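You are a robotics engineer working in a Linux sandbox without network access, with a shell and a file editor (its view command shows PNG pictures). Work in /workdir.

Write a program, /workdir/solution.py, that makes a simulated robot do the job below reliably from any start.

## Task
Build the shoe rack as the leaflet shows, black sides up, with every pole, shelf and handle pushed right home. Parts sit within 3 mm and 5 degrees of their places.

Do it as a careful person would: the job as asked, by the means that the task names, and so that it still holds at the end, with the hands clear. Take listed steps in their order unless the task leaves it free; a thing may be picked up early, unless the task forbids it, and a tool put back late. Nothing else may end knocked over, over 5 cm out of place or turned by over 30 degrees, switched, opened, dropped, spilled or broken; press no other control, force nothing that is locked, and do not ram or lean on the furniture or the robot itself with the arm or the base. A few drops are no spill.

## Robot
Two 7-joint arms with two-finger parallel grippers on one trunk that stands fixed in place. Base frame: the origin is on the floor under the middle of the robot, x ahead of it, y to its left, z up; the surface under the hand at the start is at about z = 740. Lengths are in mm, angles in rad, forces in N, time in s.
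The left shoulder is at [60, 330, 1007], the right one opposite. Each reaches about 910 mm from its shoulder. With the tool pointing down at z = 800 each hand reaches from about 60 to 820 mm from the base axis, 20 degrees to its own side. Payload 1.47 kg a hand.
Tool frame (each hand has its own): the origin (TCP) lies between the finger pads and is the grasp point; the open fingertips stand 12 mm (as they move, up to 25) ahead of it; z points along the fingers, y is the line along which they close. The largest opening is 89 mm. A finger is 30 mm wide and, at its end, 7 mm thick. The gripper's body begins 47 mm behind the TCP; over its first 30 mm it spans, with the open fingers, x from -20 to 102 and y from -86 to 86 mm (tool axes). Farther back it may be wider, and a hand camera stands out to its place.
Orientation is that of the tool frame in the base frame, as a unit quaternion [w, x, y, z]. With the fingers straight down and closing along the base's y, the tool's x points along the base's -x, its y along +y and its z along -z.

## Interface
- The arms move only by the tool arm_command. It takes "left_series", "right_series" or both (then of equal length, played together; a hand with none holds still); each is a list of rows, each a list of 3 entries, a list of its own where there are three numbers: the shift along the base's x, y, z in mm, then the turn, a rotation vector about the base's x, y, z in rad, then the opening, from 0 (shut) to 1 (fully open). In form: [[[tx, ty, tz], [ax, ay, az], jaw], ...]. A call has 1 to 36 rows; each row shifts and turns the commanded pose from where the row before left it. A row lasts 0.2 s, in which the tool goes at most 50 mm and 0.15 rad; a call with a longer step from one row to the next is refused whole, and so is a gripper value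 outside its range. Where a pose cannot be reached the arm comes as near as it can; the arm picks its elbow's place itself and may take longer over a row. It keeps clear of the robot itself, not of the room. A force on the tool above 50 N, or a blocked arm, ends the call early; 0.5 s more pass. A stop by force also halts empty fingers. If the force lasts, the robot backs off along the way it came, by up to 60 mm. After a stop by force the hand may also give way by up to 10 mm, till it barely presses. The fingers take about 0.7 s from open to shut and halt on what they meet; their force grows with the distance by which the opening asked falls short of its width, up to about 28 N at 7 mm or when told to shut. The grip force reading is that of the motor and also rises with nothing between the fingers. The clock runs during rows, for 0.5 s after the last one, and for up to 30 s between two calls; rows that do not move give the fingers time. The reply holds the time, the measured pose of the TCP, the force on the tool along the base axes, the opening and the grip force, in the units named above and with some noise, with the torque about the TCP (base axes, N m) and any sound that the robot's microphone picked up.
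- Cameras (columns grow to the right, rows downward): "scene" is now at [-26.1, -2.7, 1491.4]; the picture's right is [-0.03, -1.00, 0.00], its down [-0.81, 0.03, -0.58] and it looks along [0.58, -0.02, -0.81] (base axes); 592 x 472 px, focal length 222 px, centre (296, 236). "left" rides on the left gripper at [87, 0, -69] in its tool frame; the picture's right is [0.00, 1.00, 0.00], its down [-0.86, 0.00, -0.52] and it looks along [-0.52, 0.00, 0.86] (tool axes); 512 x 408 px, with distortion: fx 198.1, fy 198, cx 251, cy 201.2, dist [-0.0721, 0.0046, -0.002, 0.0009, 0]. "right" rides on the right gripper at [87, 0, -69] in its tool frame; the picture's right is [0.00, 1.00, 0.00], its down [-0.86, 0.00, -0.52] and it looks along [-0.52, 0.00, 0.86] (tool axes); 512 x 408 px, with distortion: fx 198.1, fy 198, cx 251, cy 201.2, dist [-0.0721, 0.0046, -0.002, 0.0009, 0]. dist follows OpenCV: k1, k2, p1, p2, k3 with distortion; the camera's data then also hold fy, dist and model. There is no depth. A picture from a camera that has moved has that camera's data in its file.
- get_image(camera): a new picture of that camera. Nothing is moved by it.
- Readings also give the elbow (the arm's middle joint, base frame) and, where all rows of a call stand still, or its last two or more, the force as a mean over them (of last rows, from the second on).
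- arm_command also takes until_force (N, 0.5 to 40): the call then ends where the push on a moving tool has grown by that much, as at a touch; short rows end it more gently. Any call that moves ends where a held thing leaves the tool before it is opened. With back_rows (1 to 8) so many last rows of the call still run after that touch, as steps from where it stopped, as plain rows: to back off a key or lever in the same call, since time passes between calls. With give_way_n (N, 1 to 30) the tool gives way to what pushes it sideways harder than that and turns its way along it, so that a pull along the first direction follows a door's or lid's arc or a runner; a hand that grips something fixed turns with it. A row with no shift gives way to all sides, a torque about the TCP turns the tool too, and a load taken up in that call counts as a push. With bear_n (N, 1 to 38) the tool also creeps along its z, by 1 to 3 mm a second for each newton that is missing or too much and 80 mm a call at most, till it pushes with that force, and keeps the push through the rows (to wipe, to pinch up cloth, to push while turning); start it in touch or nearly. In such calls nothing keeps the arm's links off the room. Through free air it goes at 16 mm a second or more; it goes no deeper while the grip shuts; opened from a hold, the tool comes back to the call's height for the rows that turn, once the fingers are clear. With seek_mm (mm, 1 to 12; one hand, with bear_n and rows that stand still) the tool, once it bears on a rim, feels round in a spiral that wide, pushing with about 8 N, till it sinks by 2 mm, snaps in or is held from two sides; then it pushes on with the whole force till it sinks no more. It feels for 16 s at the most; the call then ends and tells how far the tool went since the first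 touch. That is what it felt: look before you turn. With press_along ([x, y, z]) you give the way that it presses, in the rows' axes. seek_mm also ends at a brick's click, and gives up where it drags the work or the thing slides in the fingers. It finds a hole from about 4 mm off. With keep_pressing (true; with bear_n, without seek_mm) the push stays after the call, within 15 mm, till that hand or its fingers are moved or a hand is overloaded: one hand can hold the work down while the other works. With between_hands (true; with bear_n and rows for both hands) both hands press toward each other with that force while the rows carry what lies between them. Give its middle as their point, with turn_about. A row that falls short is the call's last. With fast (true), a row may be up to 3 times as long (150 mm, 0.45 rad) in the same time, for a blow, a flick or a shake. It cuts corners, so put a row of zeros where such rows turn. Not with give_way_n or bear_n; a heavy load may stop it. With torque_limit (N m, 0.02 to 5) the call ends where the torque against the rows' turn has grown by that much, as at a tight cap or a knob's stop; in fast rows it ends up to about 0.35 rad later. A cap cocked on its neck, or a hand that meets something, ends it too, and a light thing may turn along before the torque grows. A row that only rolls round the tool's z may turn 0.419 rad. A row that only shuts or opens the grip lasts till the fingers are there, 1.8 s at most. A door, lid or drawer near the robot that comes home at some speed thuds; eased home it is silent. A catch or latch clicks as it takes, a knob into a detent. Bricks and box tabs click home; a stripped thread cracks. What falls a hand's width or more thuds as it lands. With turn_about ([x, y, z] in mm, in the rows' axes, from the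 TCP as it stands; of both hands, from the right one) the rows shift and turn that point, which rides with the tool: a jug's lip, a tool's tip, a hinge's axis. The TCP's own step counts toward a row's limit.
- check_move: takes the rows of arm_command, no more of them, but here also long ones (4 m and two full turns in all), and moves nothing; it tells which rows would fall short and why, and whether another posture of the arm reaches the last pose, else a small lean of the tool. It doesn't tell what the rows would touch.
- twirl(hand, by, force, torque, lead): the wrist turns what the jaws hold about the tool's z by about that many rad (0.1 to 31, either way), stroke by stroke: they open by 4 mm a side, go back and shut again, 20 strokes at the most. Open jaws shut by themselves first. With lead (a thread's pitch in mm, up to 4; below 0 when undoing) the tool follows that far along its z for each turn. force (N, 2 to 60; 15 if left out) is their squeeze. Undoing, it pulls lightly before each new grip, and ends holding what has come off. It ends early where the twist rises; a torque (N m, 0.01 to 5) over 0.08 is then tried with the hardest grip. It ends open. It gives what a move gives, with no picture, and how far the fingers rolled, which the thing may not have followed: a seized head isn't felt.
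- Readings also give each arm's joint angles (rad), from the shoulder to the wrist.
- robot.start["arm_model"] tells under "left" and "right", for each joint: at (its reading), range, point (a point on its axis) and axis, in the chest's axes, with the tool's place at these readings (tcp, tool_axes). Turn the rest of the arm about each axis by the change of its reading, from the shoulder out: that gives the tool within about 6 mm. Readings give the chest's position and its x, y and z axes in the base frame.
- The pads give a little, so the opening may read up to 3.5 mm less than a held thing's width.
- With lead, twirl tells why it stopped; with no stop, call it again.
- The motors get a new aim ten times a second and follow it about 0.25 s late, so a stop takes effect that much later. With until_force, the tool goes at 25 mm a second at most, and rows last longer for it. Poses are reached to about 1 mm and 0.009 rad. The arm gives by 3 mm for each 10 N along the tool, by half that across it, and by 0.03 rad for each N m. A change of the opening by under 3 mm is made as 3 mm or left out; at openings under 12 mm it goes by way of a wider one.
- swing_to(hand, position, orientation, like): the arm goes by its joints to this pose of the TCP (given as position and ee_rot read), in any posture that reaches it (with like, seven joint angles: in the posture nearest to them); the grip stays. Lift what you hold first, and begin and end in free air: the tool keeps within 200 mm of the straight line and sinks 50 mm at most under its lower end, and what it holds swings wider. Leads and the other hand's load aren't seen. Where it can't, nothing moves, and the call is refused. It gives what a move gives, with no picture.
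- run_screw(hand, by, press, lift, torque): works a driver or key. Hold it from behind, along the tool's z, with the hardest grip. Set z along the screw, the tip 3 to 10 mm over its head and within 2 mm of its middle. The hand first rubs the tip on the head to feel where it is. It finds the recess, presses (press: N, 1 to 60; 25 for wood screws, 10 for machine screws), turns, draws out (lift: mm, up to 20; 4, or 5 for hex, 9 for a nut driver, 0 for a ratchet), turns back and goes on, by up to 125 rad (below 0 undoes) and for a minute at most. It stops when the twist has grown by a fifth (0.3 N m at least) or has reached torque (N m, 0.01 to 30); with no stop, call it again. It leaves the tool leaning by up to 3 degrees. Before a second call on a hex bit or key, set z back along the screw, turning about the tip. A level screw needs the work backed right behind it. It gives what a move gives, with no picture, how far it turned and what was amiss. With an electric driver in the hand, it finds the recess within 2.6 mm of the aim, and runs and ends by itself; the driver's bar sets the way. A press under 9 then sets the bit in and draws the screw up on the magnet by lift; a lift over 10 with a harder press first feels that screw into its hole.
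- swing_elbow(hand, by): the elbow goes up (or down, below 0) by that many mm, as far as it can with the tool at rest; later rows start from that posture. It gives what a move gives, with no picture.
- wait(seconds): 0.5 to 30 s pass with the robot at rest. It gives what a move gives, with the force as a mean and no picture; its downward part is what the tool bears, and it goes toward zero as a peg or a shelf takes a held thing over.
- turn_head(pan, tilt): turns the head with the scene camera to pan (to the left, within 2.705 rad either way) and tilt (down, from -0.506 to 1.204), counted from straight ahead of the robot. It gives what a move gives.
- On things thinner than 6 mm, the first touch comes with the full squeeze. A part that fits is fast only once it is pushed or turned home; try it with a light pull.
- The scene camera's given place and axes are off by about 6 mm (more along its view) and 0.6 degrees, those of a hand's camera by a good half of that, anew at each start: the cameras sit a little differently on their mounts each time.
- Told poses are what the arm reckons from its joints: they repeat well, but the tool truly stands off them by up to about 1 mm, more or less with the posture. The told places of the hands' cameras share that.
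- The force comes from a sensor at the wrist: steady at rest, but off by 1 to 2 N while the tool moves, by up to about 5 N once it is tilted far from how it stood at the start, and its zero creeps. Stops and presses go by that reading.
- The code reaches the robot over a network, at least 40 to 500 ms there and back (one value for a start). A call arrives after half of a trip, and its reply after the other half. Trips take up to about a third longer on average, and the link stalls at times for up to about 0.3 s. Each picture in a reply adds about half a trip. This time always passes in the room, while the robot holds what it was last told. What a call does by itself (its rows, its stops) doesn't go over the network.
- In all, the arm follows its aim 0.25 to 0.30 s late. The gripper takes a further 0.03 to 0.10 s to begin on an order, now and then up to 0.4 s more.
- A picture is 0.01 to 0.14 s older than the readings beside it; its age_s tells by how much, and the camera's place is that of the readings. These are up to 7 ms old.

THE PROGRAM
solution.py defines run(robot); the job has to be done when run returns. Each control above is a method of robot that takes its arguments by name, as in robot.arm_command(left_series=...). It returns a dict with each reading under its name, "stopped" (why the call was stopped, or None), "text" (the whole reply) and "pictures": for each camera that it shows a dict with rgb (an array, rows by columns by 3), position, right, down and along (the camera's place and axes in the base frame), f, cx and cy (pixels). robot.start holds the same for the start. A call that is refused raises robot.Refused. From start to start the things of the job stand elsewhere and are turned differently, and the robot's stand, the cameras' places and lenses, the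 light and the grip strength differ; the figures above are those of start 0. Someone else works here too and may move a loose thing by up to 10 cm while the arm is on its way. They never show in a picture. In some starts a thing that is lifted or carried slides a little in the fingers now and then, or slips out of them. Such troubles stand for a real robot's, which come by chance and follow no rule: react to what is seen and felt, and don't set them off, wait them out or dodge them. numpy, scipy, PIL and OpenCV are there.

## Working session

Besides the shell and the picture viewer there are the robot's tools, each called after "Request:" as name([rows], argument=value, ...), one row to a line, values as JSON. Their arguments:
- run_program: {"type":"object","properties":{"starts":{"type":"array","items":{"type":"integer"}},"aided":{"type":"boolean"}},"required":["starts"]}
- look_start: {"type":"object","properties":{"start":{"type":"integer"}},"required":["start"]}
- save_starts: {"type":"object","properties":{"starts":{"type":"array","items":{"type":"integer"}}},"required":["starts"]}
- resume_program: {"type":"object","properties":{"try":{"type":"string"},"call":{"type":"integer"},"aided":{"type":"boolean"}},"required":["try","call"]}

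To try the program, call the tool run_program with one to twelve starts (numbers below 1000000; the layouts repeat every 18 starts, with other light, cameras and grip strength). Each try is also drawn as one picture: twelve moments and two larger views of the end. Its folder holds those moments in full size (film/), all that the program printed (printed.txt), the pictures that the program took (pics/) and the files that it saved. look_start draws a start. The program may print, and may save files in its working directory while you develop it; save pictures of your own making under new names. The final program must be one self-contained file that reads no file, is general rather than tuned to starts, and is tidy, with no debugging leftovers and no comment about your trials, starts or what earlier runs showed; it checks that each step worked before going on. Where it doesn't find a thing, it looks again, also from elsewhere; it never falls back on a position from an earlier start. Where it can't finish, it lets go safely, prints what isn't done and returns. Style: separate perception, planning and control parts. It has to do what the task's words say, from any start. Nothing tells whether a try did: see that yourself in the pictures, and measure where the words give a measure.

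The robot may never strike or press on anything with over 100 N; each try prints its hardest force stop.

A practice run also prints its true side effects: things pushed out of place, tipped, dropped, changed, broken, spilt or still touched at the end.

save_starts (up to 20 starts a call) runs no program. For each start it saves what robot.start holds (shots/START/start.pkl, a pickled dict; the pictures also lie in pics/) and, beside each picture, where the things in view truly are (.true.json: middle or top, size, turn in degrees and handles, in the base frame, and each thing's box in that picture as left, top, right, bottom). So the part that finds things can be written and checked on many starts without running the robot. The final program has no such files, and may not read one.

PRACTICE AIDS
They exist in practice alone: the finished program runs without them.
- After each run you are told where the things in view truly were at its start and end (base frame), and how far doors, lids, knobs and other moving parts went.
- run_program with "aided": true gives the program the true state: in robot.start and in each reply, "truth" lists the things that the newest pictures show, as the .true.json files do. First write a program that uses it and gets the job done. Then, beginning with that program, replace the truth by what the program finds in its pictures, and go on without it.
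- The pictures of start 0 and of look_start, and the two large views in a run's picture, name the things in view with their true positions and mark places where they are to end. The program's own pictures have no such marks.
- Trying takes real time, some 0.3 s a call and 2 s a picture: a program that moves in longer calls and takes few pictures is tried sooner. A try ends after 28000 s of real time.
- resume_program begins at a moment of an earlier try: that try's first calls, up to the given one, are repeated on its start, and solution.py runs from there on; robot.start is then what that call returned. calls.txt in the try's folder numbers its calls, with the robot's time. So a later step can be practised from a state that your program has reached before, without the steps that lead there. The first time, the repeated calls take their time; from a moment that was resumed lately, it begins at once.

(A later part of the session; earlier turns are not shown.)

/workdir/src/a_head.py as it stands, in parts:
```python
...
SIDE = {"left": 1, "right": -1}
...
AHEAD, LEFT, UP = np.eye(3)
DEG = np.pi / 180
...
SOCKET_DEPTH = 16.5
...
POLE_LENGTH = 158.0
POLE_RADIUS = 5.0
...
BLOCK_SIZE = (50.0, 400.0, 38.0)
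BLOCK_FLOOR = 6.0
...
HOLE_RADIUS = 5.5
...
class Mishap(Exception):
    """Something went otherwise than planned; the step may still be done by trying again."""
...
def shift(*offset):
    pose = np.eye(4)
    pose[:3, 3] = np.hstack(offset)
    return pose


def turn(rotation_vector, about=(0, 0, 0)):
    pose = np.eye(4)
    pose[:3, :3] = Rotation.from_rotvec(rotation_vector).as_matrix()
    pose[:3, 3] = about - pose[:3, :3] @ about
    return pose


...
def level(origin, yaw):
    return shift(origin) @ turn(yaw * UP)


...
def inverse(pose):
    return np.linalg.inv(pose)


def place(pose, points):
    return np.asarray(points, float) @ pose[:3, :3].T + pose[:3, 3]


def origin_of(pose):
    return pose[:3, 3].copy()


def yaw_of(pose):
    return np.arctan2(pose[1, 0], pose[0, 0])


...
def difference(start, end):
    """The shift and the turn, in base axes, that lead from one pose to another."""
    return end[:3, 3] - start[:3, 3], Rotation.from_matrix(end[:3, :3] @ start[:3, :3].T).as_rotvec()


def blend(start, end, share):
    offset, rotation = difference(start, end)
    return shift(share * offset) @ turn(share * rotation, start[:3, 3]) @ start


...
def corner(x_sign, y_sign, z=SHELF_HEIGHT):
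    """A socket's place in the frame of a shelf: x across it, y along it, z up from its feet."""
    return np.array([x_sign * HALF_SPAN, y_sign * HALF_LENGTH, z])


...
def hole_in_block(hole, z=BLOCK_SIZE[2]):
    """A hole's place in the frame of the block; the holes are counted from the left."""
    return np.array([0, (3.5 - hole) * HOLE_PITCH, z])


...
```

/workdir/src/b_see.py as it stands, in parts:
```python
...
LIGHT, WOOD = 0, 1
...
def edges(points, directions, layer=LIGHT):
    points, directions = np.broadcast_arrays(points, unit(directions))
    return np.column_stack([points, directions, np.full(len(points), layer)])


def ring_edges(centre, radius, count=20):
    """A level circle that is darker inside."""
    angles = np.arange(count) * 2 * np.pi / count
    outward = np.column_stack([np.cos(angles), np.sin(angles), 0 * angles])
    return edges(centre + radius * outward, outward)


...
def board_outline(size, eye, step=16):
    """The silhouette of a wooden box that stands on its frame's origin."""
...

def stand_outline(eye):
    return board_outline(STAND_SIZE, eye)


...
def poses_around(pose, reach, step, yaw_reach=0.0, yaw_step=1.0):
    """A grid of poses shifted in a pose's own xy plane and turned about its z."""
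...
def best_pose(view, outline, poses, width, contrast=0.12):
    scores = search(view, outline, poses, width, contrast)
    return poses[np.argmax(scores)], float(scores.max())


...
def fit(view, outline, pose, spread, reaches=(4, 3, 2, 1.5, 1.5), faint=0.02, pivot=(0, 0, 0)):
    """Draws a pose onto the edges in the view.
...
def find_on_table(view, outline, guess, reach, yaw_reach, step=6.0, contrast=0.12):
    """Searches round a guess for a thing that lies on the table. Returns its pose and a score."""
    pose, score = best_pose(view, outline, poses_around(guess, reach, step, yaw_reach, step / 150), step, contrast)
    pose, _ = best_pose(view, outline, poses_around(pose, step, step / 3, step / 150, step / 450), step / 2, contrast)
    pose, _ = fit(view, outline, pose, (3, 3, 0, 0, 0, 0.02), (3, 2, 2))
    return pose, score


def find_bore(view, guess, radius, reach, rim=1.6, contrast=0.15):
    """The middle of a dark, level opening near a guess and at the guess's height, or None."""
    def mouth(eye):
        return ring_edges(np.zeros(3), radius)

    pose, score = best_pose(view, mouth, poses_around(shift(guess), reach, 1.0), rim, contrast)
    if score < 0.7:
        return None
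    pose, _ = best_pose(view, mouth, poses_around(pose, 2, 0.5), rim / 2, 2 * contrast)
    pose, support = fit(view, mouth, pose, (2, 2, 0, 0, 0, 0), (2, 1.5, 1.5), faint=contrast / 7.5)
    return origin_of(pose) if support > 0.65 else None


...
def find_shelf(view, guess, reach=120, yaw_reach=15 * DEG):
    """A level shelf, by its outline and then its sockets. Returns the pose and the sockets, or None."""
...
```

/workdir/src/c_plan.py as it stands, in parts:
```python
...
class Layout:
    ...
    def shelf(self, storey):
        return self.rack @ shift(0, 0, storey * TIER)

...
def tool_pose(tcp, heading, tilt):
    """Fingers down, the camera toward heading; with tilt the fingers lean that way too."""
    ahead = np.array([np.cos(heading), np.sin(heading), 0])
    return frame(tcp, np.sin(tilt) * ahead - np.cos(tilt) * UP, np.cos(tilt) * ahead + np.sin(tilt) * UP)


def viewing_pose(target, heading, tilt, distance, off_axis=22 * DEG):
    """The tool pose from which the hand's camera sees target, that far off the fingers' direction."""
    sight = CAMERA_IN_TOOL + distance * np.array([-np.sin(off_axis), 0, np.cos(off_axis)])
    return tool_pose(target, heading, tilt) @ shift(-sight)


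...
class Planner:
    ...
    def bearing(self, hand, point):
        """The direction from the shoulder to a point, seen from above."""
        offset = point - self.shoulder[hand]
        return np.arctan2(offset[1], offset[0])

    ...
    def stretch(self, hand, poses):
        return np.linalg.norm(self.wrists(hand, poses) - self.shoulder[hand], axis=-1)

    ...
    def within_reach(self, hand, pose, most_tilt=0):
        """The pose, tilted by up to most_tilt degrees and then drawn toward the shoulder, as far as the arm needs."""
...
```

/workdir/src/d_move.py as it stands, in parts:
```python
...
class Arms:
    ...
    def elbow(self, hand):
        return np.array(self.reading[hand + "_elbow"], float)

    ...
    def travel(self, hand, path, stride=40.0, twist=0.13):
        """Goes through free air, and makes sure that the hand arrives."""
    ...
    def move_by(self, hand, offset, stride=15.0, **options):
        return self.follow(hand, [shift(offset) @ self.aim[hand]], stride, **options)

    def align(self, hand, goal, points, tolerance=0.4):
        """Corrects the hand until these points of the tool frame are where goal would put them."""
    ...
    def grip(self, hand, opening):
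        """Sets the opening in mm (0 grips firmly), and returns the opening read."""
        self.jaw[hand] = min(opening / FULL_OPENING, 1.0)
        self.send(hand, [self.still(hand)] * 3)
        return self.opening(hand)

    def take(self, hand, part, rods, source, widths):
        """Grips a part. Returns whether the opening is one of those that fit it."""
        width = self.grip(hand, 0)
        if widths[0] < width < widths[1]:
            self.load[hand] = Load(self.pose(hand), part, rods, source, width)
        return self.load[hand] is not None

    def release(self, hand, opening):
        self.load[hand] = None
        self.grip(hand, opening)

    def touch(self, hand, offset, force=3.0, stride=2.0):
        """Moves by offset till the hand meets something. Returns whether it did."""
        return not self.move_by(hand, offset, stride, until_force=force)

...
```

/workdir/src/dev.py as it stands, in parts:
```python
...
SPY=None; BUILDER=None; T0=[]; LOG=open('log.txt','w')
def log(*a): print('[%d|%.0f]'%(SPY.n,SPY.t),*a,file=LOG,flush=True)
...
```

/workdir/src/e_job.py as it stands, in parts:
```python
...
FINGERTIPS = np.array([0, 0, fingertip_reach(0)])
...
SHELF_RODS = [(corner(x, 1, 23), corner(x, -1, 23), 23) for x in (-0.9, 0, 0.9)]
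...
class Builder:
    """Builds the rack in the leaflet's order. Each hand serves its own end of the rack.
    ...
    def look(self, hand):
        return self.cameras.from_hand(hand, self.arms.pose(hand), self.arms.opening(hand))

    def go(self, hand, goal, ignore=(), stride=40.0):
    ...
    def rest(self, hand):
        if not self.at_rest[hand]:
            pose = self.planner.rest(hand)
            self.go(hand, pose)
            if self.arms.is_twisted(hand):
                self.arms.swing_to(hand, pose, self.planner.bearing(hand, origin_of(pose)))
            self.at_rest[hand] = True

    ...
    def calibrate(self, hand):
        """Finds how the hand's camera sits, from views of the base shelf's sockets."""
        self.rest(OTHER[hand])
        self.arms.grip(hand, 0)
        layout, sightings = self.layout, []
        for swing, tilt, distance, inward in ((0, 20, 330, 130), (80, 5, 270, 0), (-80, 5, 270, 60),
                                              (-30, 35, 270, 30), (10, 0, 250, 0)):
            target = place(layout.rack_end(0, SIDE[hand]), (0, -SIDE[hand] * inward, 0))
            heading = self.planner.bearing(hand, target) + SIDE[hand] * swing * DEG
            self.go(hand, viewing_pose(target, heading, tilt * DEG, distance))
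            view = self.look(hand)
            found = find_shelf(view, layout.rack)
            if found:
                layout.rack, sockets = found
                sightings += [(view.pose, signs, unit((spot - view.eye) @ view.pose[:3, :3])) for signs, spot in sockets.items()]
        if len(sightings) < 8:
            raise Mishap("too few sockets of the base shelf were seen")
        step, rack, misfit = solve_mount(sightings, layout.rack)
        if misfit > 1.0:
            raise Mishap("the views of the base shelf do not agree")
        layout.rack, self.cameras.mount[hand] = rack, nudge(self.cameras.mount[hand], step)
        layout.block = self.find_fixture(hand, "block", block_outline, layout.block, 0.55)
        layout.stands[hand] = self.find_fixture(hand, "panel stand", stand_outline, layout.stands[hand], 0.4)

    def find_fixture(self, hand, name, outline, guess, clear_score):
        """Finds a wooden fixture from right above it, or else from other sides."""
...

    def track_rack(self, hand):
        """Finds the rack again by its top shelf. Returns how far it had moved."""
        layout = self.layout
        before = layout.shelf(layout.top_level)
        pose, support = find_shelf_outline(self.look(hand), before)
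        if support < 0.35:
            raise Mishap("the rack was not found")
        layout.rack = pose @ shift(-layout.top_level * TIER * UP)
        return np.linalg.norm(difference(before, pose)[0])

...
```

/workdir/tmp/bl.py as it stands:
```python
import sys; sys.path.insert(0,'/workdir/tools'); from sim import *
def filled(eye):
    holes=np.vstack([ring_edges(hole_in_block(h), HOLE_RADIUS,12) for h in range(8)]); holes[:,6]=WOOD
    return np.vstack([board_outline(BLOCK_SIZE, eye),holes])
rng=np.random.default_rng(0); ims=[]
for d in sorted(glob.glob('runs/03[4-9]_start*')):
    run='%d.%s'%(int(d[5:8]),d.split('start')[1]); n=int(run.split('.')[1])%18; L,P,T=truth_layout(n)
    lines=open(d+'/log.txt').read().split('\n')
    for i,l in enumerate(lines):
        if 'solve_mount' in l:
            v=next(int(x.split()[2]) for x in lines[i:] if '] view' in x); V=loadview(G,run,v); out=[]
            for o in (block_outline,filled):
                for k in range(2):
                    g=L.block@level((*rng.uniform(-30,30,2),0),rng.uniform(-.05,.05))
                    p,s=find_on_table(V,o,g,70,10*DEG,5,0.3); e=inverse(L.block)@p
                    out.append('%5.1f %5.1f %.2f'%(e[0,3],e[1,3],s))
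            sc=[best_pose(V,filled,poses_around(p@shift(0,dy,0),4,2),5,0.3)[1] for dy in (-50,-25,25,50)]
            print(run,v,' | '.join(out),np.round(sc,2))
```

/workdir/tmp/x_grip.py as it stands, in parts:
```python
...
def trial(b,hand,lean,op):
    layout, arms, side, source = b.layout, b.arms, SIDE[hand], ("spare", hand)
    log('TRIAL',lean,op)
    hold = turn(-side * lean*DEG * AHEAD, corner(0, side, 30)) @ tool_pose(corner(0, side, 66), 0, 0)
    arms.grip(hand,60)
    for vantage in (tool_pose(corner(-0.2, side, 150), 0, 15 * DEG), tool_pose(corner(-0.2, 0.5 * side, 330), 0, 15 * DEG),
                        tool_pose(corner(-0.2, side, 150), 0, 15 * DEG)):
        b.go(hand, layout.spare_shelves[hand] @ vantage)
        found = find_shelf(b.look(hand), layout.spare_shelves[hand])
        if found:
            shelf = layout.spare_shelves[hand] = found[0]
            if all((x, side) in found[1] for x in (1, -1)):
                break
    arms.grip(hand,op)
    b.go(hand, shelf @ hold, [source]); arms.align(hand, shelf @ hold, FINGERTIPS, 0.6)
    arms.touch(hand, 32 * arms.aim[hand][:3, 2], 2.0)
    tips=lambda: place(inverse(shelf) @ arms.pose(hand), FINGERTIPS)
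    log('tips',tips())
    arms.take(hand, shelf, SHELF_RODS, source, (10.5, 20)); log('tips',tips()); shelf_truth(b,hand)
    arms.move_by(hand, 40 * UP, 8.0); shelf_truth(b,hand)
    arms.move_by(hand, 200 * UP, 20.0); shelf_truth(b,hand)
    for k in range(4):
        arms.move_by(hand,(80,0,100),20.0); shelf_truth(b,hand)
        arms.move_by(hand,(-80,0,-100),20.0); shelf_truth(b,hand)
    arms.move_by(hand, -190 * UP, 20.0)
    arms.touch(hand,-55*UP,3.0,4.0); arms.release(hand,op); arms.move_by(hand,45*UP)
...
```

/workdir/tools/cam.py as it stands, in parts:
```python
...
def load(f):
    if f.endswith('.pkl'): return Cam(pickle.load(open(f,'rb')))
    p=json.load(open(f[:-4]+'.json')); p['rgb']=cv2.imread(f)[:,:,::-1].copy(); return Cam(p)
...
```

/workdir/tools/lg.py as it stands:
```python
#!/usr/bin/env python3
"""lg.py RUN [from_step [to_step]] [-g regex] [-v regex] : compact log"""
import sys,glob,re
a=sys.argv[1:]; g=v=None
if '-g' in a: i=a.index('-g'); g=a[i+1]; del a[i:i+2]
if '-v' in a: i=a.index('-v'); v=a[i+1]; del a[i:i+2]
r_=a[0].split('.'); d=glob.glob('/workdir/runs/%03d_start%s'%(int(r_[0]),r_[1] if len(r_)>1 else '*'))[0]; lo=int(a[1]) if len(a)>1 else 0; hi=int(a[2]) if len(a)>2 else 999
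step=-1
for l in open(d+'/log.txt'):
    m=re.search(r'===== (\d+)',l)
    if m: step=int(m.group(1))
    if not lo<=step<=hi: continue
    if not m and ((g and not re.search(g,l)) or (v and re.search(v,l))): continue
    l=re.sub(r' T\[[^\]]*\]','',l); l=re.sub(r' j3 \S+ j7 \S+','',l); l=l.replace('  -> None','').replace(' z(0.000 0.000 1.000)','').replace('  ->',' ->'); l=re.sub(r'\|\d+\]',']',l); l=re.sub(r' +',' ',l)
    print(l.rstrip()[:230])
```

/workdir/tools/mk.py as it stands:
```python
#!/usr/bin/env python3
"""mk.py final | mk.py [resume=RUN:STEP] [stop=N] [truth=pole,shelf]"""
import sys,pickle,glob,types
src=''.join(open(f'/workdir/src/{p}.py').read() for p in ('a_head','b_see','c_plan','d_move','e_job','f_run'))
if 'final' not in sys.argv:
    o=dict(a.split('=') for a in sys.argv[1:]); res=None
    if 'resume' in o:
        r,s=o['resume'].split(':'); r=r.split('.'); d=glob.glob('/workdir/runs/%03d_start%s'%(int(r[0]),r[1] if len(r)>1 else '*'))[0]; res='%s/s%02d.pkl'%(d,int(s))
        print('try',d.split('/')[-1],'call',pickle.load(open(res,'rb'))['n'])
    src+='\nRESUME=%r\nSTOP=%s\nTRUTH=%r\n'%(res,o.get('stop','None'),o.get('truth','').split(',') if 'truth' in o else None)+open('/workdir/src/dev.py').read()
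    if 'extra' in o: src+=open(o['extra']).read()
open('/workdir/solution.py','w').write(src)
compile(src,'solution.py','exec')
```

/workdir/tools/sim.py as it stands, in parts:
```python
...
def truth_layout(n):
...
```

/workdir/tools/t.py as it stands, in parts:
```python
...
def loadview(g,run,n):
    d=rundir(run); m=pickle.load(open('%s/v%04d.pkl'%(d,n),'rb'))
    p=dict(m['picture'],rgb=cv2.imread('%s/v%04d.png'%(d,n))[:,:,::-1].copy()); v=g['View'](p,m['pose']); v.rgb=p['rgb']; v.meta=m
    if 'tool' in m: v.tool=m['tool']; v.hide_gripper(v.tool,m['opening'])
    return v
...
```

View /workdir/tmp/a.png

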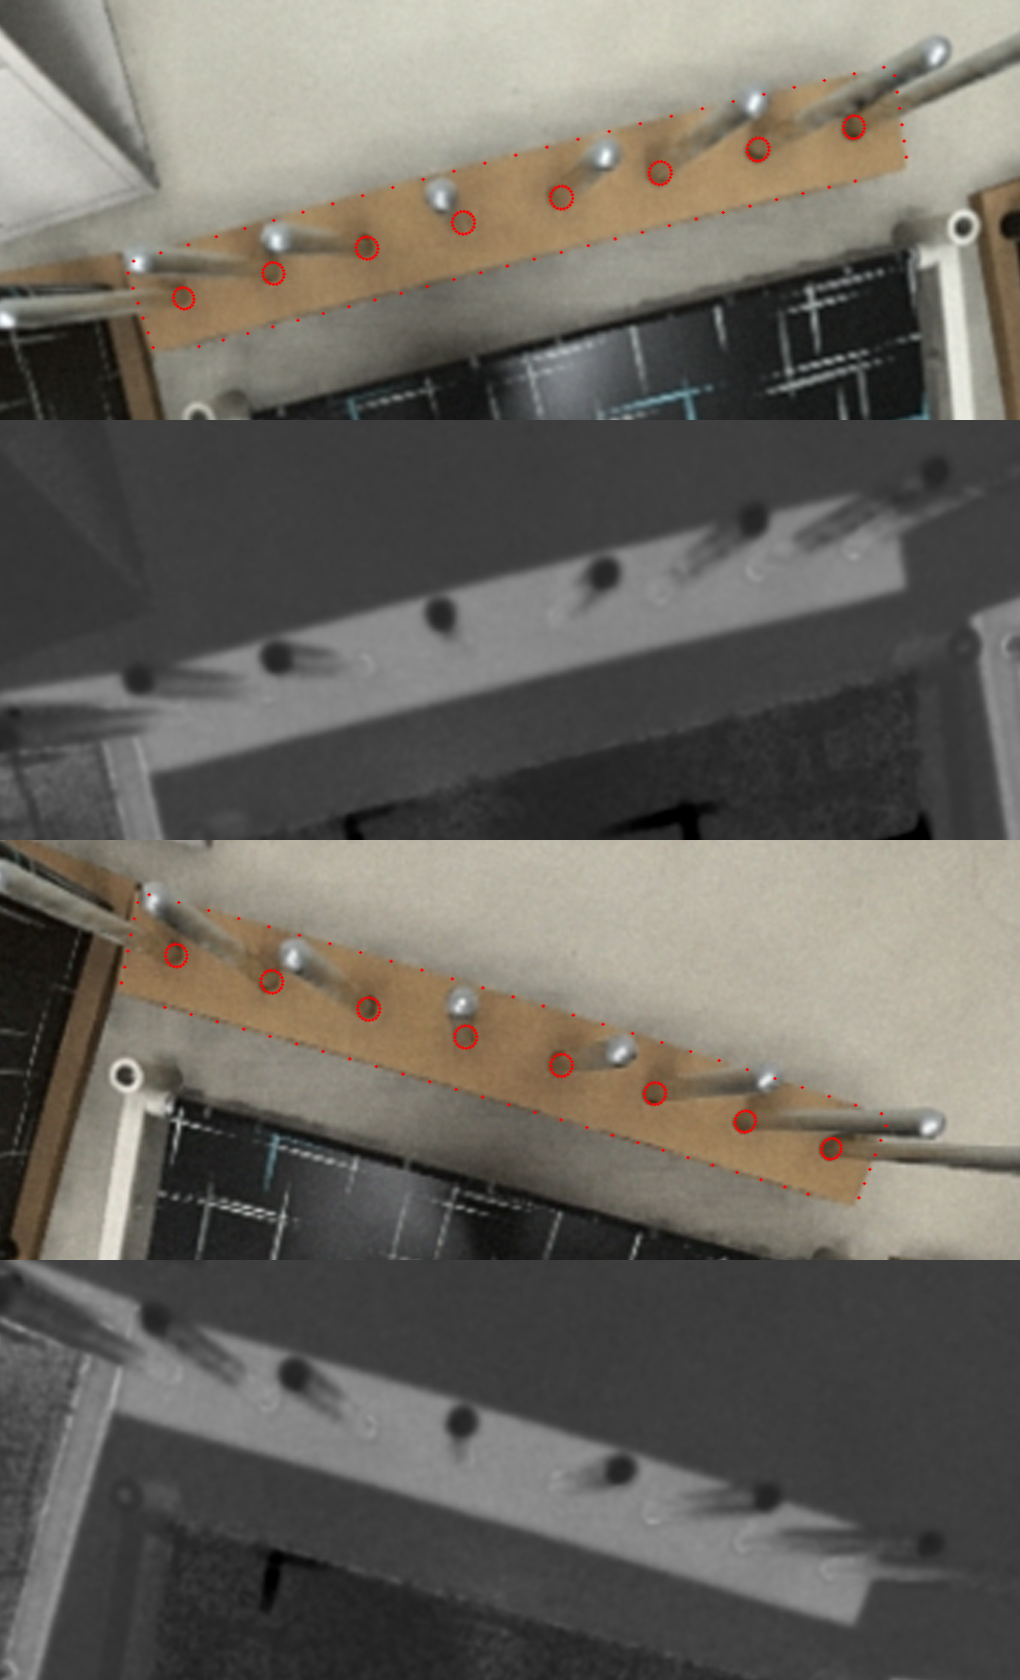

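```bash
cd /workdir; python3 - <<'E'
s=open('tmp/bl.py').read()
s=s.replace("ring_edges(hole_in_block(h), HOLE_RADIUS,12)","ring_edges(hole_in_block(h,BLOCK_FLOOR+POLE_LENGTH-POLE_RADIUS), POLE_RADIUS,6)")
s=s.replace("for o in (block_outline,filled):","for o in (filled,):").replace("range(2):","range(4):")
open('tmp/bl.py','w').write(s)
E
python3 tmp/bl.py
```

```text
34.1 26   0.9   0.4 0.53 |   0.9   0.4 0.54 |   0.9   0.2 0.54 |   0.9   0.1 0.56 [0.43 0.43 0.43 0.45]
34.1 55   1.5  -1.7 0.50 |   1.5  -1.6 0.56 |   1.5  -1.6 0.46 |   1.5  -1.5 0.46 [0.4  0.36 0.35 0.44]
34.2 27   0.7  -0.4 0.56 |   0.7  -0.5 0.56 |   0.7  -0.3 0.54 |   0.7  -0.4 0.53 [0.46 0.4  0.4  0.45]
34.2 55  -0.0   0.2 0.49 |  -0.0   0.0 0.48 |  -0.0   0.2 0.49 |  -0.0   0.2 0.55 [0.46 0.3  0.3  0.45]
34.3 27   1.0   0.0 0.52 |   1.0  -0.0 0.53 |   1.0   0.0 0.52 |   1.0  -0.1 0.51 [0.45 0.4  0.39 0.44]
34.3 56   0.6   0.8 0.56 |   0.6   0.3 0.56 |   0.6   0.3 0.50 |   0.6   0.8 0.46 [0.47 0.26 0.27 0.47]
36.11 27   0.8   0.0 0.45 |   0.8   0.1 0.46 |   0.8   0.0 0.44 |   0.8   0.0 0.48 [0.42 0.38 0.37 0.4 ]
36.11 55   0.1   1.2 0.47 |   0.1   1.2 0.50 |   0.1   1.2 0.53 |   0.1   1.2 0.55 [0.45 0.28 0.29 0.46]
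36.13 27  -1.4   0.2 0.54 |  -1.4   0.2 0.56 |  -1.4   0.2 0.48 |  -1.4   0.2 0.46 [0.45 0.41 0.41 0.43]
36.13 52   0.9   2.0 0.45 |   0.9   2.5 0.48 |   0.9   2.4 0.50 |   0.9   2.2 0.48 [0.45 0.39 0.38 0.44]
36.17 30   0.7   0.6 0.53 |   0.7   0.5 0.51 |   0.7   0.5 0.48 |   0.7   0.6 0.47 [0.4  0.34 0.32 0.39]
36.17 56  -0.4  -0.9 0.57 |  -0.4  -0.8 0.56 |  -0.4  -0.8 0.51 |  -0.4  -0.8 0.52 [0.44 0.4  0.4  0.43]
36.19 27  -0.5  -0.2 0.53 |  -0.5  -0.3 0.49 |  -0.5  -0.2 0.47 |  -0.5  -0.3 0.54 [0.41 0.31 0.3  0.43]
36.19 52   0.3   0.3 0.49 |   0.3   0.3 0.52 |   0.3   0.3 0.53 |   0.3   0.2 0.53 [0.39 0.31 0.3  0.43]
36.5 26   0.6   1.1 0.45 |   0.6   1.1 0.47 |   0.6   1.0 0.44 |   0.6   1.0 0.45 [0.42 0.31 0.35 0.41]
36.5 53   0.0   0.7 0.45 |   0.0   0.7 0.43 |   0.0   0.7 0.49 |   0.0   0.7 0.49 [0.42 0.33 0.36 0.4 ]
36.7 29   0.7  -0.5 0.60 |   0.7  -0.5 0.56 |   0.7  -0.4 0.56 |   0.7  -0.3 0.59 [0.5  0.34 0.31 0.53]
36.7 55   0.0   0.5 0.55 |   0.0   0.5 0.55 |   0.0   0.6 0.46 |   0.0   0.5 0.55 [0.45 0.3  0.25 0.49]
37.13 27  -0.7   0.7 0.53 |  -0.7   0.7 0.50 |  -0.7   0.8 0.55 |  -0.7   0.6 0.54 [0.46 0.42 0.41 0.49]
37.3 27  -0.2   1.9 0.51 |  -0.2   1.8 0.51 |  -0.2   1.0 0.48 |  -0.2   1.9 0.51 [0.44 0.35 0.35 0.42]
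38.13 27   1.1   1.4 0.53 |   1.1   1.4 0.53 |   1.1   1.5 0.51 |   1.1   1.4 0.55 [0.45 0.42 0.41 0.47]
38.3 26  -0.2   1.3 0.51 |  -0.2   1.3 0.51 |  -0.2   1.3 0.51 |  -0.2   1.3 0.53 [0.44 0.35 0.36 0.43]
39.0 27   0.6  -0.8 0.47 |   0.3  49.2 0.49 |   0.6  -0.8 0.55 |   0.6  -0.8 0.55 [0.49 0.34 0.34 0.5 ]
39.13 27  -0.0   2.5 0.56 |  -0.0   2.5 0.52 |  -0.0   2.5 0.52 |  -0.0   2.5 0.48 [0.45 0.42 0.41 0.47]
```

```bash
cd /workdir; python3 - <<'E'
s=open('src/b_see.py').read()
s=s.replace('''def stand_outline(eye):''','''def pole_tops_outline(eye, full_holes):
    """The block with the rounded tops of its poles, which mirror no wood."""
    tops = [hole_in_block(hole, BLOCK_FLOOR + POLE_LENGTH - POLE_RADIUS) for hole in full_holes]
    return np.vstack([board_outline(BLOCK_SIZE, eye)] + [ring_edges(top, POLE_RADIUS, 8, WOOD) for top in tops])


def stand_outline(eye):''')
s=s.replace('''def ring_edges(centre, radius, count=20):''','''def ring_edges(centre, radius, count=20, layer=LIGHT):''').replace("return edges(centre + radius * outward, outward)","return edges(centre + radius * outward, outward, layer)")
s=s.replace('''def find_bore(''','''def find_block(view, guess, full_holes):
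    """The pose of the block, or None. Its ends may merge with a stand, so the poles settle its place lengthwise."""
    pose, score = find_on_table(view, block_outline, guess, 110, 10 * DEG, 5, 0.3)
    with_tops = functools.partial(pole_tops_outline, full_holes=full_holes)
    pose, _ = best_pose(view, with_tops, poses_around(pose, (0, 60), 1.0), 4, 0.3)
    return fit(view, block_outline, pose, (2, 2, 0, 0, 0, 0.005), (2, 1.5))[0] if score > 0.5 else None


def find_stand(view, guess):
    """The pose of a panel stand, or None."""
    pose, score = find_on_table(view, stand_outline, guess, 70, 10 * DEG, 5, 0.3)
    return pose if score > 0.4 else None


def find_bore(''')
open('src/b_see.py','w').write(s)
E
cat > tmp/bl.py <<'E'
import sys; sys.path.insert(0,'/workdir/tools'); from sim import *
rng=np.random.default_rng(0); ims=[]
for d in sorted(glob.glob('runs/03[4-9]_start*')):
    run='%d.%s'%(int(d[5:8]),d.split('start')[1]); n=int(run.split('.')[1])%18; L,P,T=truth_layout(n)
    lines=open(d+'/log.txt').read().split('\n')
    for i,l in enumerate(lines):
        if 'solve_mount' in l:
            v=next(int(x.split()[2]) for x in lines[i:] if '] view' in x); V=loadview(G,run,v); out=[]; t0=time.time()
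            for k in range(3):
                g=L.block@level((*rng.uniform(-30,30,2),0),rng.uniform(-.05,.05))
                p=find_block(V,g,range(8)); e=inverse(L.block)@p
                out.append('%5.1f %5.1f'%(e[0,3],e[1,3]))
            sc=[best_pose(V,functools.partial(pole_tops_outline,full_holes=range(8)),poses_around(p@shift(0,dy,0),(0,6),1),4,0.3)[1] for dy in (-50,-25,0,25,50)]
            print(run,v,' | '.join(out),np.round(sc,2),'%.1f'%((time.time()-t0)/3))
E
python3 tmp/bl.py
```

```text
34.1 26   0.9   1.6 |   0.9   1.7 |   0.9   1.7 [0.38 0.37 0.48 0.38 0.38] 0.4
34.1 55   1.5  -1.6 |   1.5  -1.7 |   1.5  -1.6 [0.38 0.21 0.48 0.21 0.4 ] 0.3
34.2 27   0.7   0.6 |   0.7   0.6 |   0.7   0.6 [0.4  0.36 0.49 0.35 0.38] 0.2
34.2 55   0.0   0.2 |   0.0   0.2 |   0.0   0.2 [0.38 0.2  0.46 0.19 0.36] 0.1
34.3 27   1.0  -0.3 |   1.0  -0.3 |   1.0  -0.3 [0.41 0.32 0.48 0.33 0.39] 0.1
34.3 56   0.6   1.1 |   0.6   1.2 |   0.6   1.0 [0.41 0.2  0.49 0.2  0.39] 0.1
36.11 27   0.9   0.7 |   0.8   0.7 |   0.9   0.7 [0.4  0.2  0.47 0.21 0.37] 0.1
36.11 55   0.1   1.6 |   0.1   1.5 |   0.1   1.5 [0.38 0.19 0.45 0.18 0.36] 0.1
36.13 27  -1.3   0.3 |  -1.3   0.3 |  -1.3   0.3 [0.4  0.3  0.46 0.32 0.4 ] 0.2
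36.13 52   0.9   2.6 |   0.9   2.6 |   0.9   2.6 [0.4  0.22 0.44 0.2  0.38] 0.3
36.17 30   0.7   0.8 |   0.7   0.9 |   0.7   0.8 [0.38 0.2  0.46 0.17 0.35] 0.4
36.17 56  -0.4   0.2 |  -0.4   0.1 |  -0.4   0.1 [0.42 0.26 0.51 0.25 0.41] 0.5
36.19 27  -0.5  -0.4 |  -0.5  -0.3 |  -0.5  -0.4 [0.37 0.23 0.45 0.23 0.37] 0.2
36.19 52   0.3  -0.0 |   0.3   0.0 |   0.3  -0.0 [0.36 0.2  0.48 0.19 0.39] 0.1
36.5 26   0.6   1.0 |   0.6   1.0 |   0.6   1.0 [0.39 0.2  0.45 0.22 0.36] 0.3
36.5 53   0.1   1.0 |   0.1   1.0 |   0.1   1.0 [0.41 0.2  0.45 0.21 0.37] 0.2
36.7 29   0.7  -0.1 |   0.7  -0.1 |   0.7  -0.1 [0.44 0.24 0.5  0.2  0.42] 0.3
36.7 55   0.0   0.6 |   0.0   0.6 |   0.0   0.5 [0.42 0.2  0.51 0.15 0.43] 0.5
37.13 27  -0.6   0.3 |  -0.6   0.3 |  -0.6   0.3 [0.4  0.36 0.47 0.35 0.41] 0.5
37.3 27  -0.2   2.0 |  -0.2   2.2 |  -0.2   2.2 [0.43 0.23 0.5  0.23 0.41] 0.2
38.13 27   1.1   1.3 |   1.1   1.3 |   1.1   1.3 [0.4  0.36 0.46 0.35 0.4 ] 0.2
38.3 26  -0.2   1.4 |  -0.2   1.4 |  -0.2   1.4 [0.42 0.22 0.49 0.21 0.39] 0.3
39.0 27   0.6   0.1 |   0.6   0.2 |   0.6   0.1 [0.42 0.22 0.5  0.23 0.42] 0.2
39.13 27   0.0   2.4 |   0.0   2.4 |   0.0   2.4 [0.4  0.36 0.46 0.35 0.4 ] 0.3
```

```bash
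cd /workdir; cat > tmp/a.py <<'E'
import sys; sys.path.insert(0,'/workdir/tools'); from sim import *
for n in range(18):
    L,P,T=truth_layout(n); out=[]
    if n==0: print(np.round(pickle.load(open('shots/0/start.pkl','rb'))['arm_model']['left']['range'],2).tolist(), np.round(pickle.load(open('shots/0/start.pkl','rb'))['arm_model']['left']['point']).tolist())
    for hand,storey in (('left',1),('right',2)):
        side=SIDE[hand]; sh=L.spare_shelves[hand]; near=corner(0,side)
        o='%4.0f %4.0f:'%tuple(place(sh,near)[:2]*(1,side))
        for lean in (7,20):
            hold = turn(-side * lean*DEG * AHEAD, corner(0, side, 30)) @ tool_pose(corner(0, side, 44), 0, 0)
            raised = turn(-side * 6 * DEG * AHEAD, near)
            carried = shift((SOCKET_DEPTH + 25) * UP) @ L.shelf(storey) @ raised
            standby = sh @ raised
            lift = (place(carried, near) - place(standby, near)) * UP - np.clip(place(standby, near)[0] - 300, 0, 50) * AHEAD
            ps=[sh@hold,shift(lift)@standby@hold,carried@hold]
            st=[P.stretch(hand,blend(ps[0],ps[1],k/10)) for k in range(11)]
            o+=' %4.0f %4.0f %4.0f %4.0f /'%(st[0],min(st),st[-1],P.stretch(hand,ps[2]))
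        out.append(o)
    print('%2d'%n,' | '.join(out))
E
python3 tmp/a.py; for s in 0 13; do tools/lg.py 39.$s 8 8 -g 'route|travel|>>|elbow|touch|align' | cut -c1-170 | head -24; done
```

```text
[[-3.05, 3.05], [-2.02, 2.06], [-3.05, 3.05], [-0.05, 3.16], [-3.05, 3.05], [-1.66, 3.11], [-3.05, 3.05]] [[60.0, 330.0, 0.0], [60.0, 330.0, 0.0], [-8.0, 385.0, 280.0], [38.0, 365.0, 295.0], [357.0, 217.0, 283.0], [357.0, 217.0, 283.0], [425.0, 184.0, 186.0]]
 0  267  456:  141  141  247  407 /   98   97  203  386 / |  270  499:  170  170  417  514 /  133  133  377  497 /
 1  291  447:  156  156  254  451 /  111  109  206  434 / |  331  512:  225  225  429  568 /  184  182  387  552 /
 2  268  409:  118  118  235  456 /   71   68  189  435 / |  269  559:  216  216  440  534 /  187  187  404  521 /
 3  265  510:  175  175  269  423 /  139  138  229  414 / |  301  449:  166  166  411  528 /  120  120  367  502 /
 4  276  462:  152  152  253  427 /  109  108  208  407 / |  287  511:  191  191  425  529 /  153  153  384  514 /
 5  272  455:  144  144  249  420 /  102  100  205  401 / |  865  504:  780  780  864  535 /  840  840  915  517 /
 6  265  469:  148  148  253  426 /  110  109  212  411 / |  243  482:  140  140  407  522 /  105  105  371  500 /
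 7  272  455:  145  145  249  428 /  102  101  205  414 / |  283  493:  176  176  418  516 /  137  137  377  494 /
 8  684  462:  595  594  622  417 /  655  654  677  398 / |  298  511:  200  200  429  525 /  163  163  388  507 /
 9  272  405:  120  120  235  430 /   72   70  189  406 / |  261  559:  212  212  440  527 /  189  189  409  514 /
10  243  472:  134  134  247  419 /   99   99  211  401 / |  346  495:  228  227  423  527 /  184  180  380  509 /
11  278  341:  112  112  230  446 /   60   56  181  415 / |  301  610:  276  276  471  528 /  249  249  436  523 /
12  269  522:  186  186  277  432 /  152  151  237  426 / |  765  402:  665  665  765  546 /  726  726  815  519 /
13  238  454:  117  117  237  463 /   76   75  198  449 / |  251  497:  156  156  413  534 /  121  121  376  514 /
14  272  555:  213  213  295  452 /  181  181  258  455 / |  253  408:  106  106  395  522 /   62   62  356  486 /
15  244  572:  211  211  296  408 /  185  185  264  406 / |  353  375:  190  189  401  533 /  138  131  355  501 /
16  278  431:  137  137  244  419 /   91   88  197  401 / |  326  478:  202  202  419  527 /  158  156  375  509 /
17  326  356:  161  159  240  485 /  108  100  187  459 / |  429  582:  346  343  483  564 /  303  298  436  558 /
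[208] ===== 8 trial
[209] route [(273, -482, 890)] gap 30 stretch 193
[210] travel right at <272.3 -481.3 890.5 y-91.89 z(-0.007 -0.264 -0.965)> F[ 0.2 0.1 -0.1] o60.1 sw-13
[212] route [(261, -502, 804)] gap 36 stretch 193
[213] travel right at <260.5 -501.6 804.1 y-91.70 z(0.337 -0.008 -0.941)> F[-0.1 -0.1 -0.1] o24.2 sw8
[213] align right at <260.5 -501.6 804.1 y-91.70 z(0.337 -0.008 -0.941)> F[-0.1 -0.1 -0.1] o24.2 sw8
[214] touch -> True right at <267.8 -501.8 781.8 y-91.73 z(0.337 -0.011 -0.941)> F[0. 0.4 0.3] o24.2 sw10
[238] touch -> True right at <267.9 -502.2 782.2 y-91.67 z(0.344 -0.012 -0.939)> F[-0.4 0.1 3.9] o16.8 sw10
[240] route [(300, -476, 1180)] gap 14 stretch 467
[241] travel right at <283.9 -488.8 1003.6 y-61.56 z(0.172 0.037 -0.984)> F[ 0.3 0.4 -0.4] o23.8 sw5
[242] travel right at <299.7 -475.0 1179.6 y-31.43 z(-0.002 -0.001 -1.000)> F[0.4 0. 0.1] o23.8 sw3
[225] ===== 8 trial
[226] route [(305, -491, 890)] gap 30 stretch 216
[227] travel right at <304.4 -490.1 888.7 y-86.64 z(0.015 -0.259 -0.966)> F[0.7 0.6 0.4] o60.5 sw-8
[229] route [(295, -513, 804)] gap 36 stretch 216
[230] travel right at <294.6 -511.9 803.2 y-86.33 z(0.338 0.026 -0.941)> F[0.2 0.3 0.9] o24.5 sw12
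[234] align right at <295.7 -512.1 803.0 y-86.36 z(0.338 0.023 -0.941)> F[0.1 0.2 0.8] o24.5 sw12
[235] touch -> True right at <303.0 -512.5 781.6 y-86.33 z(0.338 0.026 -0.941)> F[ 0.1 -0.1 0.6] o24.5 sw12
[259] touch -> True right at <302.7 -513.5 782.0 y-86.39 z(0.338 0.020 -0.941)> F[-0.9 0.5 5.2] o16.7 sw12
[261] route [(300, -470, 1180)] gap 14 stretch 466
[262] travel right at <300.8 -490.8 1003.1 y-58.50 z(0.171 0.053 -0.984)> F[ 0.1 0.8 -0.1] o23.9 sw14
[263] travel right at <300.0 -469.2 1178.8 y-30.27 z(-0.004 -0.001 -1.000)> F[0.5 0.6 0.1] o23.9 sw11
```

```bash
cd /workdir; python3 - <<'E'
s=open('src/e_job.py').read()
old=s[s.index('        layout.block = self.find_fixture(hand, "block"'):s.index('    def track_rack(')]
new='''        self.sight_block(hand)
        layout.stands[hand] = self.sight_fixture(hand, "panel stand", find_stand, layout.stands[hand])

    def sight_fixture(self, hand, name, finder, guess):
        """Finds a wooden fixture from right above it, or else from other sides."""
        target = origin_of(guess) + 30 * UP
        for swing, tilt, distance in ((0, 20, 320), (-25, 30, 350), (25, 25, 350)):
            heading = (yaw_of(guess) + self.planner.bearing(hand, target)) / 2 + swing * DEG
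            self.go(hand, self.planner.within_reach(hand, viewing_pose(target, heading, tilt * DEG, distance, 14 * DEG)))
            pose = finder(self.look(hand), guess)
            if pose is not None:
                return pose
        raise Mishap(f"the {name} was not found")

    def sight_block(self, hand):
        finder = functools.partial(find_block, full_holes=self.layout.full_holes)
        self.layout.block = self.sight_fixture(hand, "block", finder, self.layout.block)

'''
s=s.replace(old,new)
open('src/e_job.py','w').write(s)
E
cat > tmp/x_grip.py <<'E'

def trial(b,hand,lean,op,tilt,storey):
    layout, arms, side, source = b.layout, b.arms, SIDE[hand], ("spare", hand)
    log('TRIAL',lean,op,tilt)
    b.rest(hand)
    hold = turn(-side * lean*DEG * AHEAD, corner(0, side, 30)) @ turn(-tilt*DEG*LEFT,corner(0,side,24)) @ tool_pose(corner(0, side, 70), 0, 0)
    arms.grip(hand,60)
    for vantage in (tool_pose(corner(-0.2, side, 150), 0, 15 * DEG), tool_pose(corner(-0.2, 0.5 * side, 330), 0, 15 * DEG),
                        tool_pose(corner(-0.2, side, 150), 0, 15 * DEG)):
        b.go(hand, layout.spare_shelves[hand] @ vantage)
        found = find_shelf(b.look(hand), layout.spare_shelves[hand])
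        if found:
            shelf = layout.spare_shelves[hand] = found[0]
            if all((x, side) in found[1] for x in (1, -1)):
                break
    arms.grip(hand,op)
    o,r=difference(arms.aim[hand],shelf@hold)
    c=SPY.check_move(**{hand+'_series':[[o.tolist(),r.tolist(),0.3],[(30*(shelf@hold)[:3,2]).tolist(),[0,0,0],0.3],[[0,0,210],[0,0,0],0.3]]}); log('CHECK',{k:v for k,v in c.items() if k!='truth'})
    b.go(hand, shelf @ hold, [source]); arms.align(hand, shelf @ hold, FINGERTIPS, 0.6)
    arms.touch(hand, 36 * arms.aim[hand][:3, 2], 2.0)
    tips=lambda: place(inverse(shelf) @ arms.pose(hand), FINGERTIPS)
    log('tips',tips(),np.array(arms.reading[hand+'_joint angles']),arms.elbow(hand))
    arms.take(hand, shelf, SHELF_RODS, source, (10.5, 20)); log('tips',tips())
    arms.move_by(hand, 40 * UP, 8.0); b.look(hand)
    load=arms.load[hand]; near=corner(0,side)
    raised = turn(-side * 6 * DEG * AHEAD, near)
    carried = shift((SOCKET_DEPTH + 25) * UP) @ layout.shelf(storey) @ raised
    standby = load.taken_at @ load.pose @ raised
    lift = (place(carried, near) - place(standby, near)) * UP - np.clip(place(standby, near)[0] - 300, 0, 50) * AHEAD
    up=shift(lift) @ standby @ inverse(load.pose)
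    arms.travel(hand, [up], 20.0, 0.05); b.look(hand)
    arms.travel(hand, [carried @ inverse(load.pose)], 20.0, 0.08); b.look(hand)
    arms.travel(hand, [up,shift(30*UP)@load.taken_at], 20.0, 0.08)
    arms.touch(hand,-55*UP,3.0,4.0); arms.release(hand,op); arms.move_by(hand,45*UP)
def steps(self):
    hand='left'
    s=[("finding the parts", self.survey, ()),('cal',self.calibrate,(hand,))]
    return s+[('trial',trial,(self,hand,*a,1)) for a in [(7,21,0),(18,24,15),(18,24,0)]]
Builder.steps=steps
TRIES=2
E
tools/mk.py extra=tmp/x_grip.py
```

```text
(no output)
```

Request:
run_program(starts=[11,9,13], aided=true)

```text
start 11: the program ran to its end; ended at 146 s after 90 calls; force stops 0; side effects: none; picture: runs/040_start11/film.png
truly, at the start (base frame, mm): cloth shelf middle [474.0, -136.0, 763.0], turned -90.0 degrees; cloth shelf middle [481.0, 337.0, 763.0], turned -1.0 degrees; cloth shelf middle [504.0, -596.0, 763.0], turned 4.0 degrees; steel pole middle [683.0, 42.0, 825.0], turned -91.0 degrees; steel pole middle [685.0, -9.0, 825.0], turned -91.0 degrees; steel pole middle [681.0, -56.0, 825.0], turned -91.0 degrees; steel pole middle [681.0, -107.0, 825.0], turned -91.0 degrees; sleeved panel middle [552.0, 135.0, 812.0], turned -91.0 degrees; sleeved panel middle [522.0, -382.0, 812.0], turned -91.0 degrees; steel pole middle [680.0, -157.0, 825.0], turned -91.0 degrees; steel pole middle [681.0, -205.0, 825.0], turned -91.0 degrees; steel pole middle [682.0, -259.0, 825.0], turned -91.0 degrees; steel pole middle [681.0, -307.0, 825.0], turned -91.0 degrees; sleeved panel middle [553.0, 185.0, 812.0], turned -91.0 degrees; sleeved panel middle [522.0, -432.0, 812.0], turned -91.0 degrees; rack handle middle [282.0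, 2.0, 748.0], turned -6.0 degrees
truly, at the end (base frame, mm): cloth shelf middle [474.0, -136.0, 763.0], turned -90.0 degrees; cloth shelf middle [482.0, 337.0, 763.0], turned -1.0 degrees; cloth shelf middle [504.0, -596.0, 763.0], turned 4.0 degrees; steel pole middle [683.0, 42.0, 825.0], turned -91.0 degrees; steel pole middle [685.0, -9.0, 825.0], turned -91.0 degrees; steel pole middle [681.0, -56.0, 825.0], turned -91.0 degrees; steel pole middle [681.0, -107.0, 825.0], turned -91.0 degrees; sleeved panel middle [552.0, 135.0, 812.0], turned -91.0 degrees; sleeved panel middle [522.0, -382.0, 812.0], turned -91.0 degrees; steel pole middle [680.0, -157.0, 825.0], turned -91.0 degrees; steel pole middle [681.0, -205.0, 825.0], turned -91.0 degrees; steel pole middle [682.0, -259.0, 825.0], turned -91.0 degrees; steel pole middle [681.0, -307.0, 825.0], turned -91.0 degrees; sleeved panel middle [553.0, 185.0, 812.0], turned -91.0 degrees; sleeved panel middle [522.0, -432.0, 812.0], turned -91.0 degrees; rack handle middle [282.0, 2.0, 748.0], turned -6.0 degrees
(step 3 call 70) trial: the left arm did not get to where it was sent
(step 3 call 86) trial: the left arm did not get to where it was sent
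NOT DONE ['trial']
calls 90 clock 146.2 cpu 5

start 9: the program ran to its end; ended at 131 s after 87 calls; force stops 0; side effects: none; picture: runs/040_start9/film.png
truly, at the start (base frame, mm): cloth shelf middle [480.0, -70.0, 763.0], turned -90.0 degrees; cloth shelf middle [475.0, 405.0, 763.0], turned 0.0 degrees; cloth shelf middle [462.0, -534.0, 763.0], turned 7.0 degrees; steel pole middle [665.0, 95.0, 825.0], turned -93.0 degrees; steel pole middle [665.0, 44.0, 825.0], turned -93.0 degrees; steel pole middle [660.0, -3.0, 825.0], turned -93.0 degrees; steel pole middle [657.0, -54.0, 825.0], turned -93.0 degrees; sleeved panel middle [555.0, 204.0, 812.0], turned -86.0 degrees; sleeved panel middle [552.0, -315.0, 812.0], turned -91.0 degrees; steel pole middle [655.0, -104.0, 825.0], turned -93.0 degrees; steel pole middle [655.0, -152.0, 825.0], turned -93.0 degrees; steel pole middle [653.0, -206.0, 825.0], turned -93.0 degrees; steel pole middle [650.0, -254.0, 825.0], turned -93.0 degrees; sleeved panel middle [552.0, 254.0, 812.0], turned -86.0 degrees; sleeved panel middle [551.0, -365.0, 812.0], turned -91.0 degrees; rack handle middle [292.0, 93.0, 748.0], turned -6.0 degrees
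truly, at the end (base frame, mm): cloth shelf middle [480.0, -70.0, 763.0], turned -90.0 degrees; cloth shelf middle [476.0, 406.0, 763.0], turned 0.0 degrees; cloth shelf middle [462.0, -534.0, 763.0], turned 7.0 degrees; steel pole middle [665.0, 95.0, 825.0], turned -93.0 degrees; steel pole middle [665.0, 44.0, 825.0], turned -93.0 degrees; steel pole middle [660.0, -3.0, 825.0], turned -93.0 degrees; steel pole middle [657.0, -54.0, 825.0], turned -93.0 degrees; sleeved panel middle [555.0, 204.0, 812.0], turned -86.0 degrees; sleeved panel middle [552.0, -315.0, 812.0], turned -91.0 degrees; steel pole middle [655.0, -104.0, 825.0], turned -93.0 degrees; steel pole middle [655.0, -152.0, 825.0], turned -93.0 degrees; steel pole middle [653.0, -206.0, 825.0], turned -93.0 degrees; steel pole middle [650.0, -254.0, 825.0], turned -93.0 degrees; sleeved panel middle [552.0, 254.0, 812.0], turned -86.0 degrees; sleeved panel middle [551.0, -365.0, 812.0], turned -91.0 degrees; rack handle middle [292.0, 93.0, 748.0], turned -6.0 degrees
(step 3 call 69) trial: the left arm did not get to where it was sent
(step 3 call 83) trial: the left arm did not get to where it was sent
NOT DONE ['trial']
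calls 87 clock 131.1 cpu 5

start 13: the program ran to its end; ended at 136 s after 79 calls; force stops 0; side effects: none; picture: runs/040_start13/film.png
truly, at the start (base frame, mm): cloth shelf middle [510.0, -30.0, 763.0], turned -94.0 degrees; cloth shelf middle [441.0, 461.0, 763.0], turned 2.0 degrees; cloth shelf middle [454.0, -497.0, 763.0], turned 0.0 degrees; steel pole middle [676.0, 124.0, 825.0], turned -82.0 degrees; steel pole middle [686.0, 74.0, 825.0], turned -82.0 degrees; steel pole middle [690.0, 27.0, 825.0], turned -82.0 degrees; steel pole middle [696.0, -23.0, 825.0], turned -82.0 degrees; sleeved panel middle [487.0, 245.0, 812.0], turned -99.0 degrees; sleeved panel middle [612.0, -294.0, 812.0], turned -86.0 degrees; steel pole middle [703.0, -73.0, 825.0], turned -82.0 degrees; steel pole middle [712.0, -120.0, 825.0], turned -82.0 degrees; steel pole middle [721.0, -173.0, 825.0], turned -82.0 degrees; steel pole middle [727.0, -221.0, 825.0], turned -82.0 degrees; sleeved panel middle [494.0, 294.0, 812.0], turned -99.0 degrees; sleeved panel middle [615.0, -344.0, 812.0], turned -86.0 degrees; rack handle middle [286.0, 122.0, 748.0], turned -9.0 degrees
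truly, at the end (base frame, mm): cloth shelf middle [510.0, -30.0, 763.0], turned -94.0 degrees; cloth shelf middle [443.0, 462.0, 763.0], turned 2.0 degrees; cloth shelf middle [454.0, -497.0, 763.0], turned 0.0 degrees; steel pole middle [676.0, 124.0, 825.0], turned -82.0 degrees; steel pole middle [686.0, 74.0, 825.0], turned -82.0 degrees; steel pole middle [690.0, 27.0, 825.0], turned -82.0 degrees; steel pole middle [696.0, -23.0, 825.0], turned -82.0 degrees; sleeved panel middle [487.0, 245.0, 812.0], turned -99.0 degrees; sleeved panel middle [612.0, -294.0, 812.0], turned -86.0 degrees; steel pole middle [703.0, -73.0, 825.0], turned -82.0 degrees; steel pole middle [712.0, -120.0, 825.0], turned -82.0 degrees; steel pole middle [721.0, -173.0, 825.0], turned -82.0 degrees; steel pole middle [727.0, -221.0, 825.0], turned -82.0 degrees; sleeved panel middle [494.0, 294.0, 812.0], turned -99.0 degrees; sleeved panel middle [615.0, -344.0, 812.0], turned -86.0 degrees; rack handle middle [286.0, 122.0, 748.0], turned -9.0 degrees
(step 3 call 64) trial: the left arm did not get to where it was sent
(step 3 call 76) trial: the left arm did not get to where it was sent
NOT DONE ['trial']
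calls 79 clock 135.9 cpu 5
```

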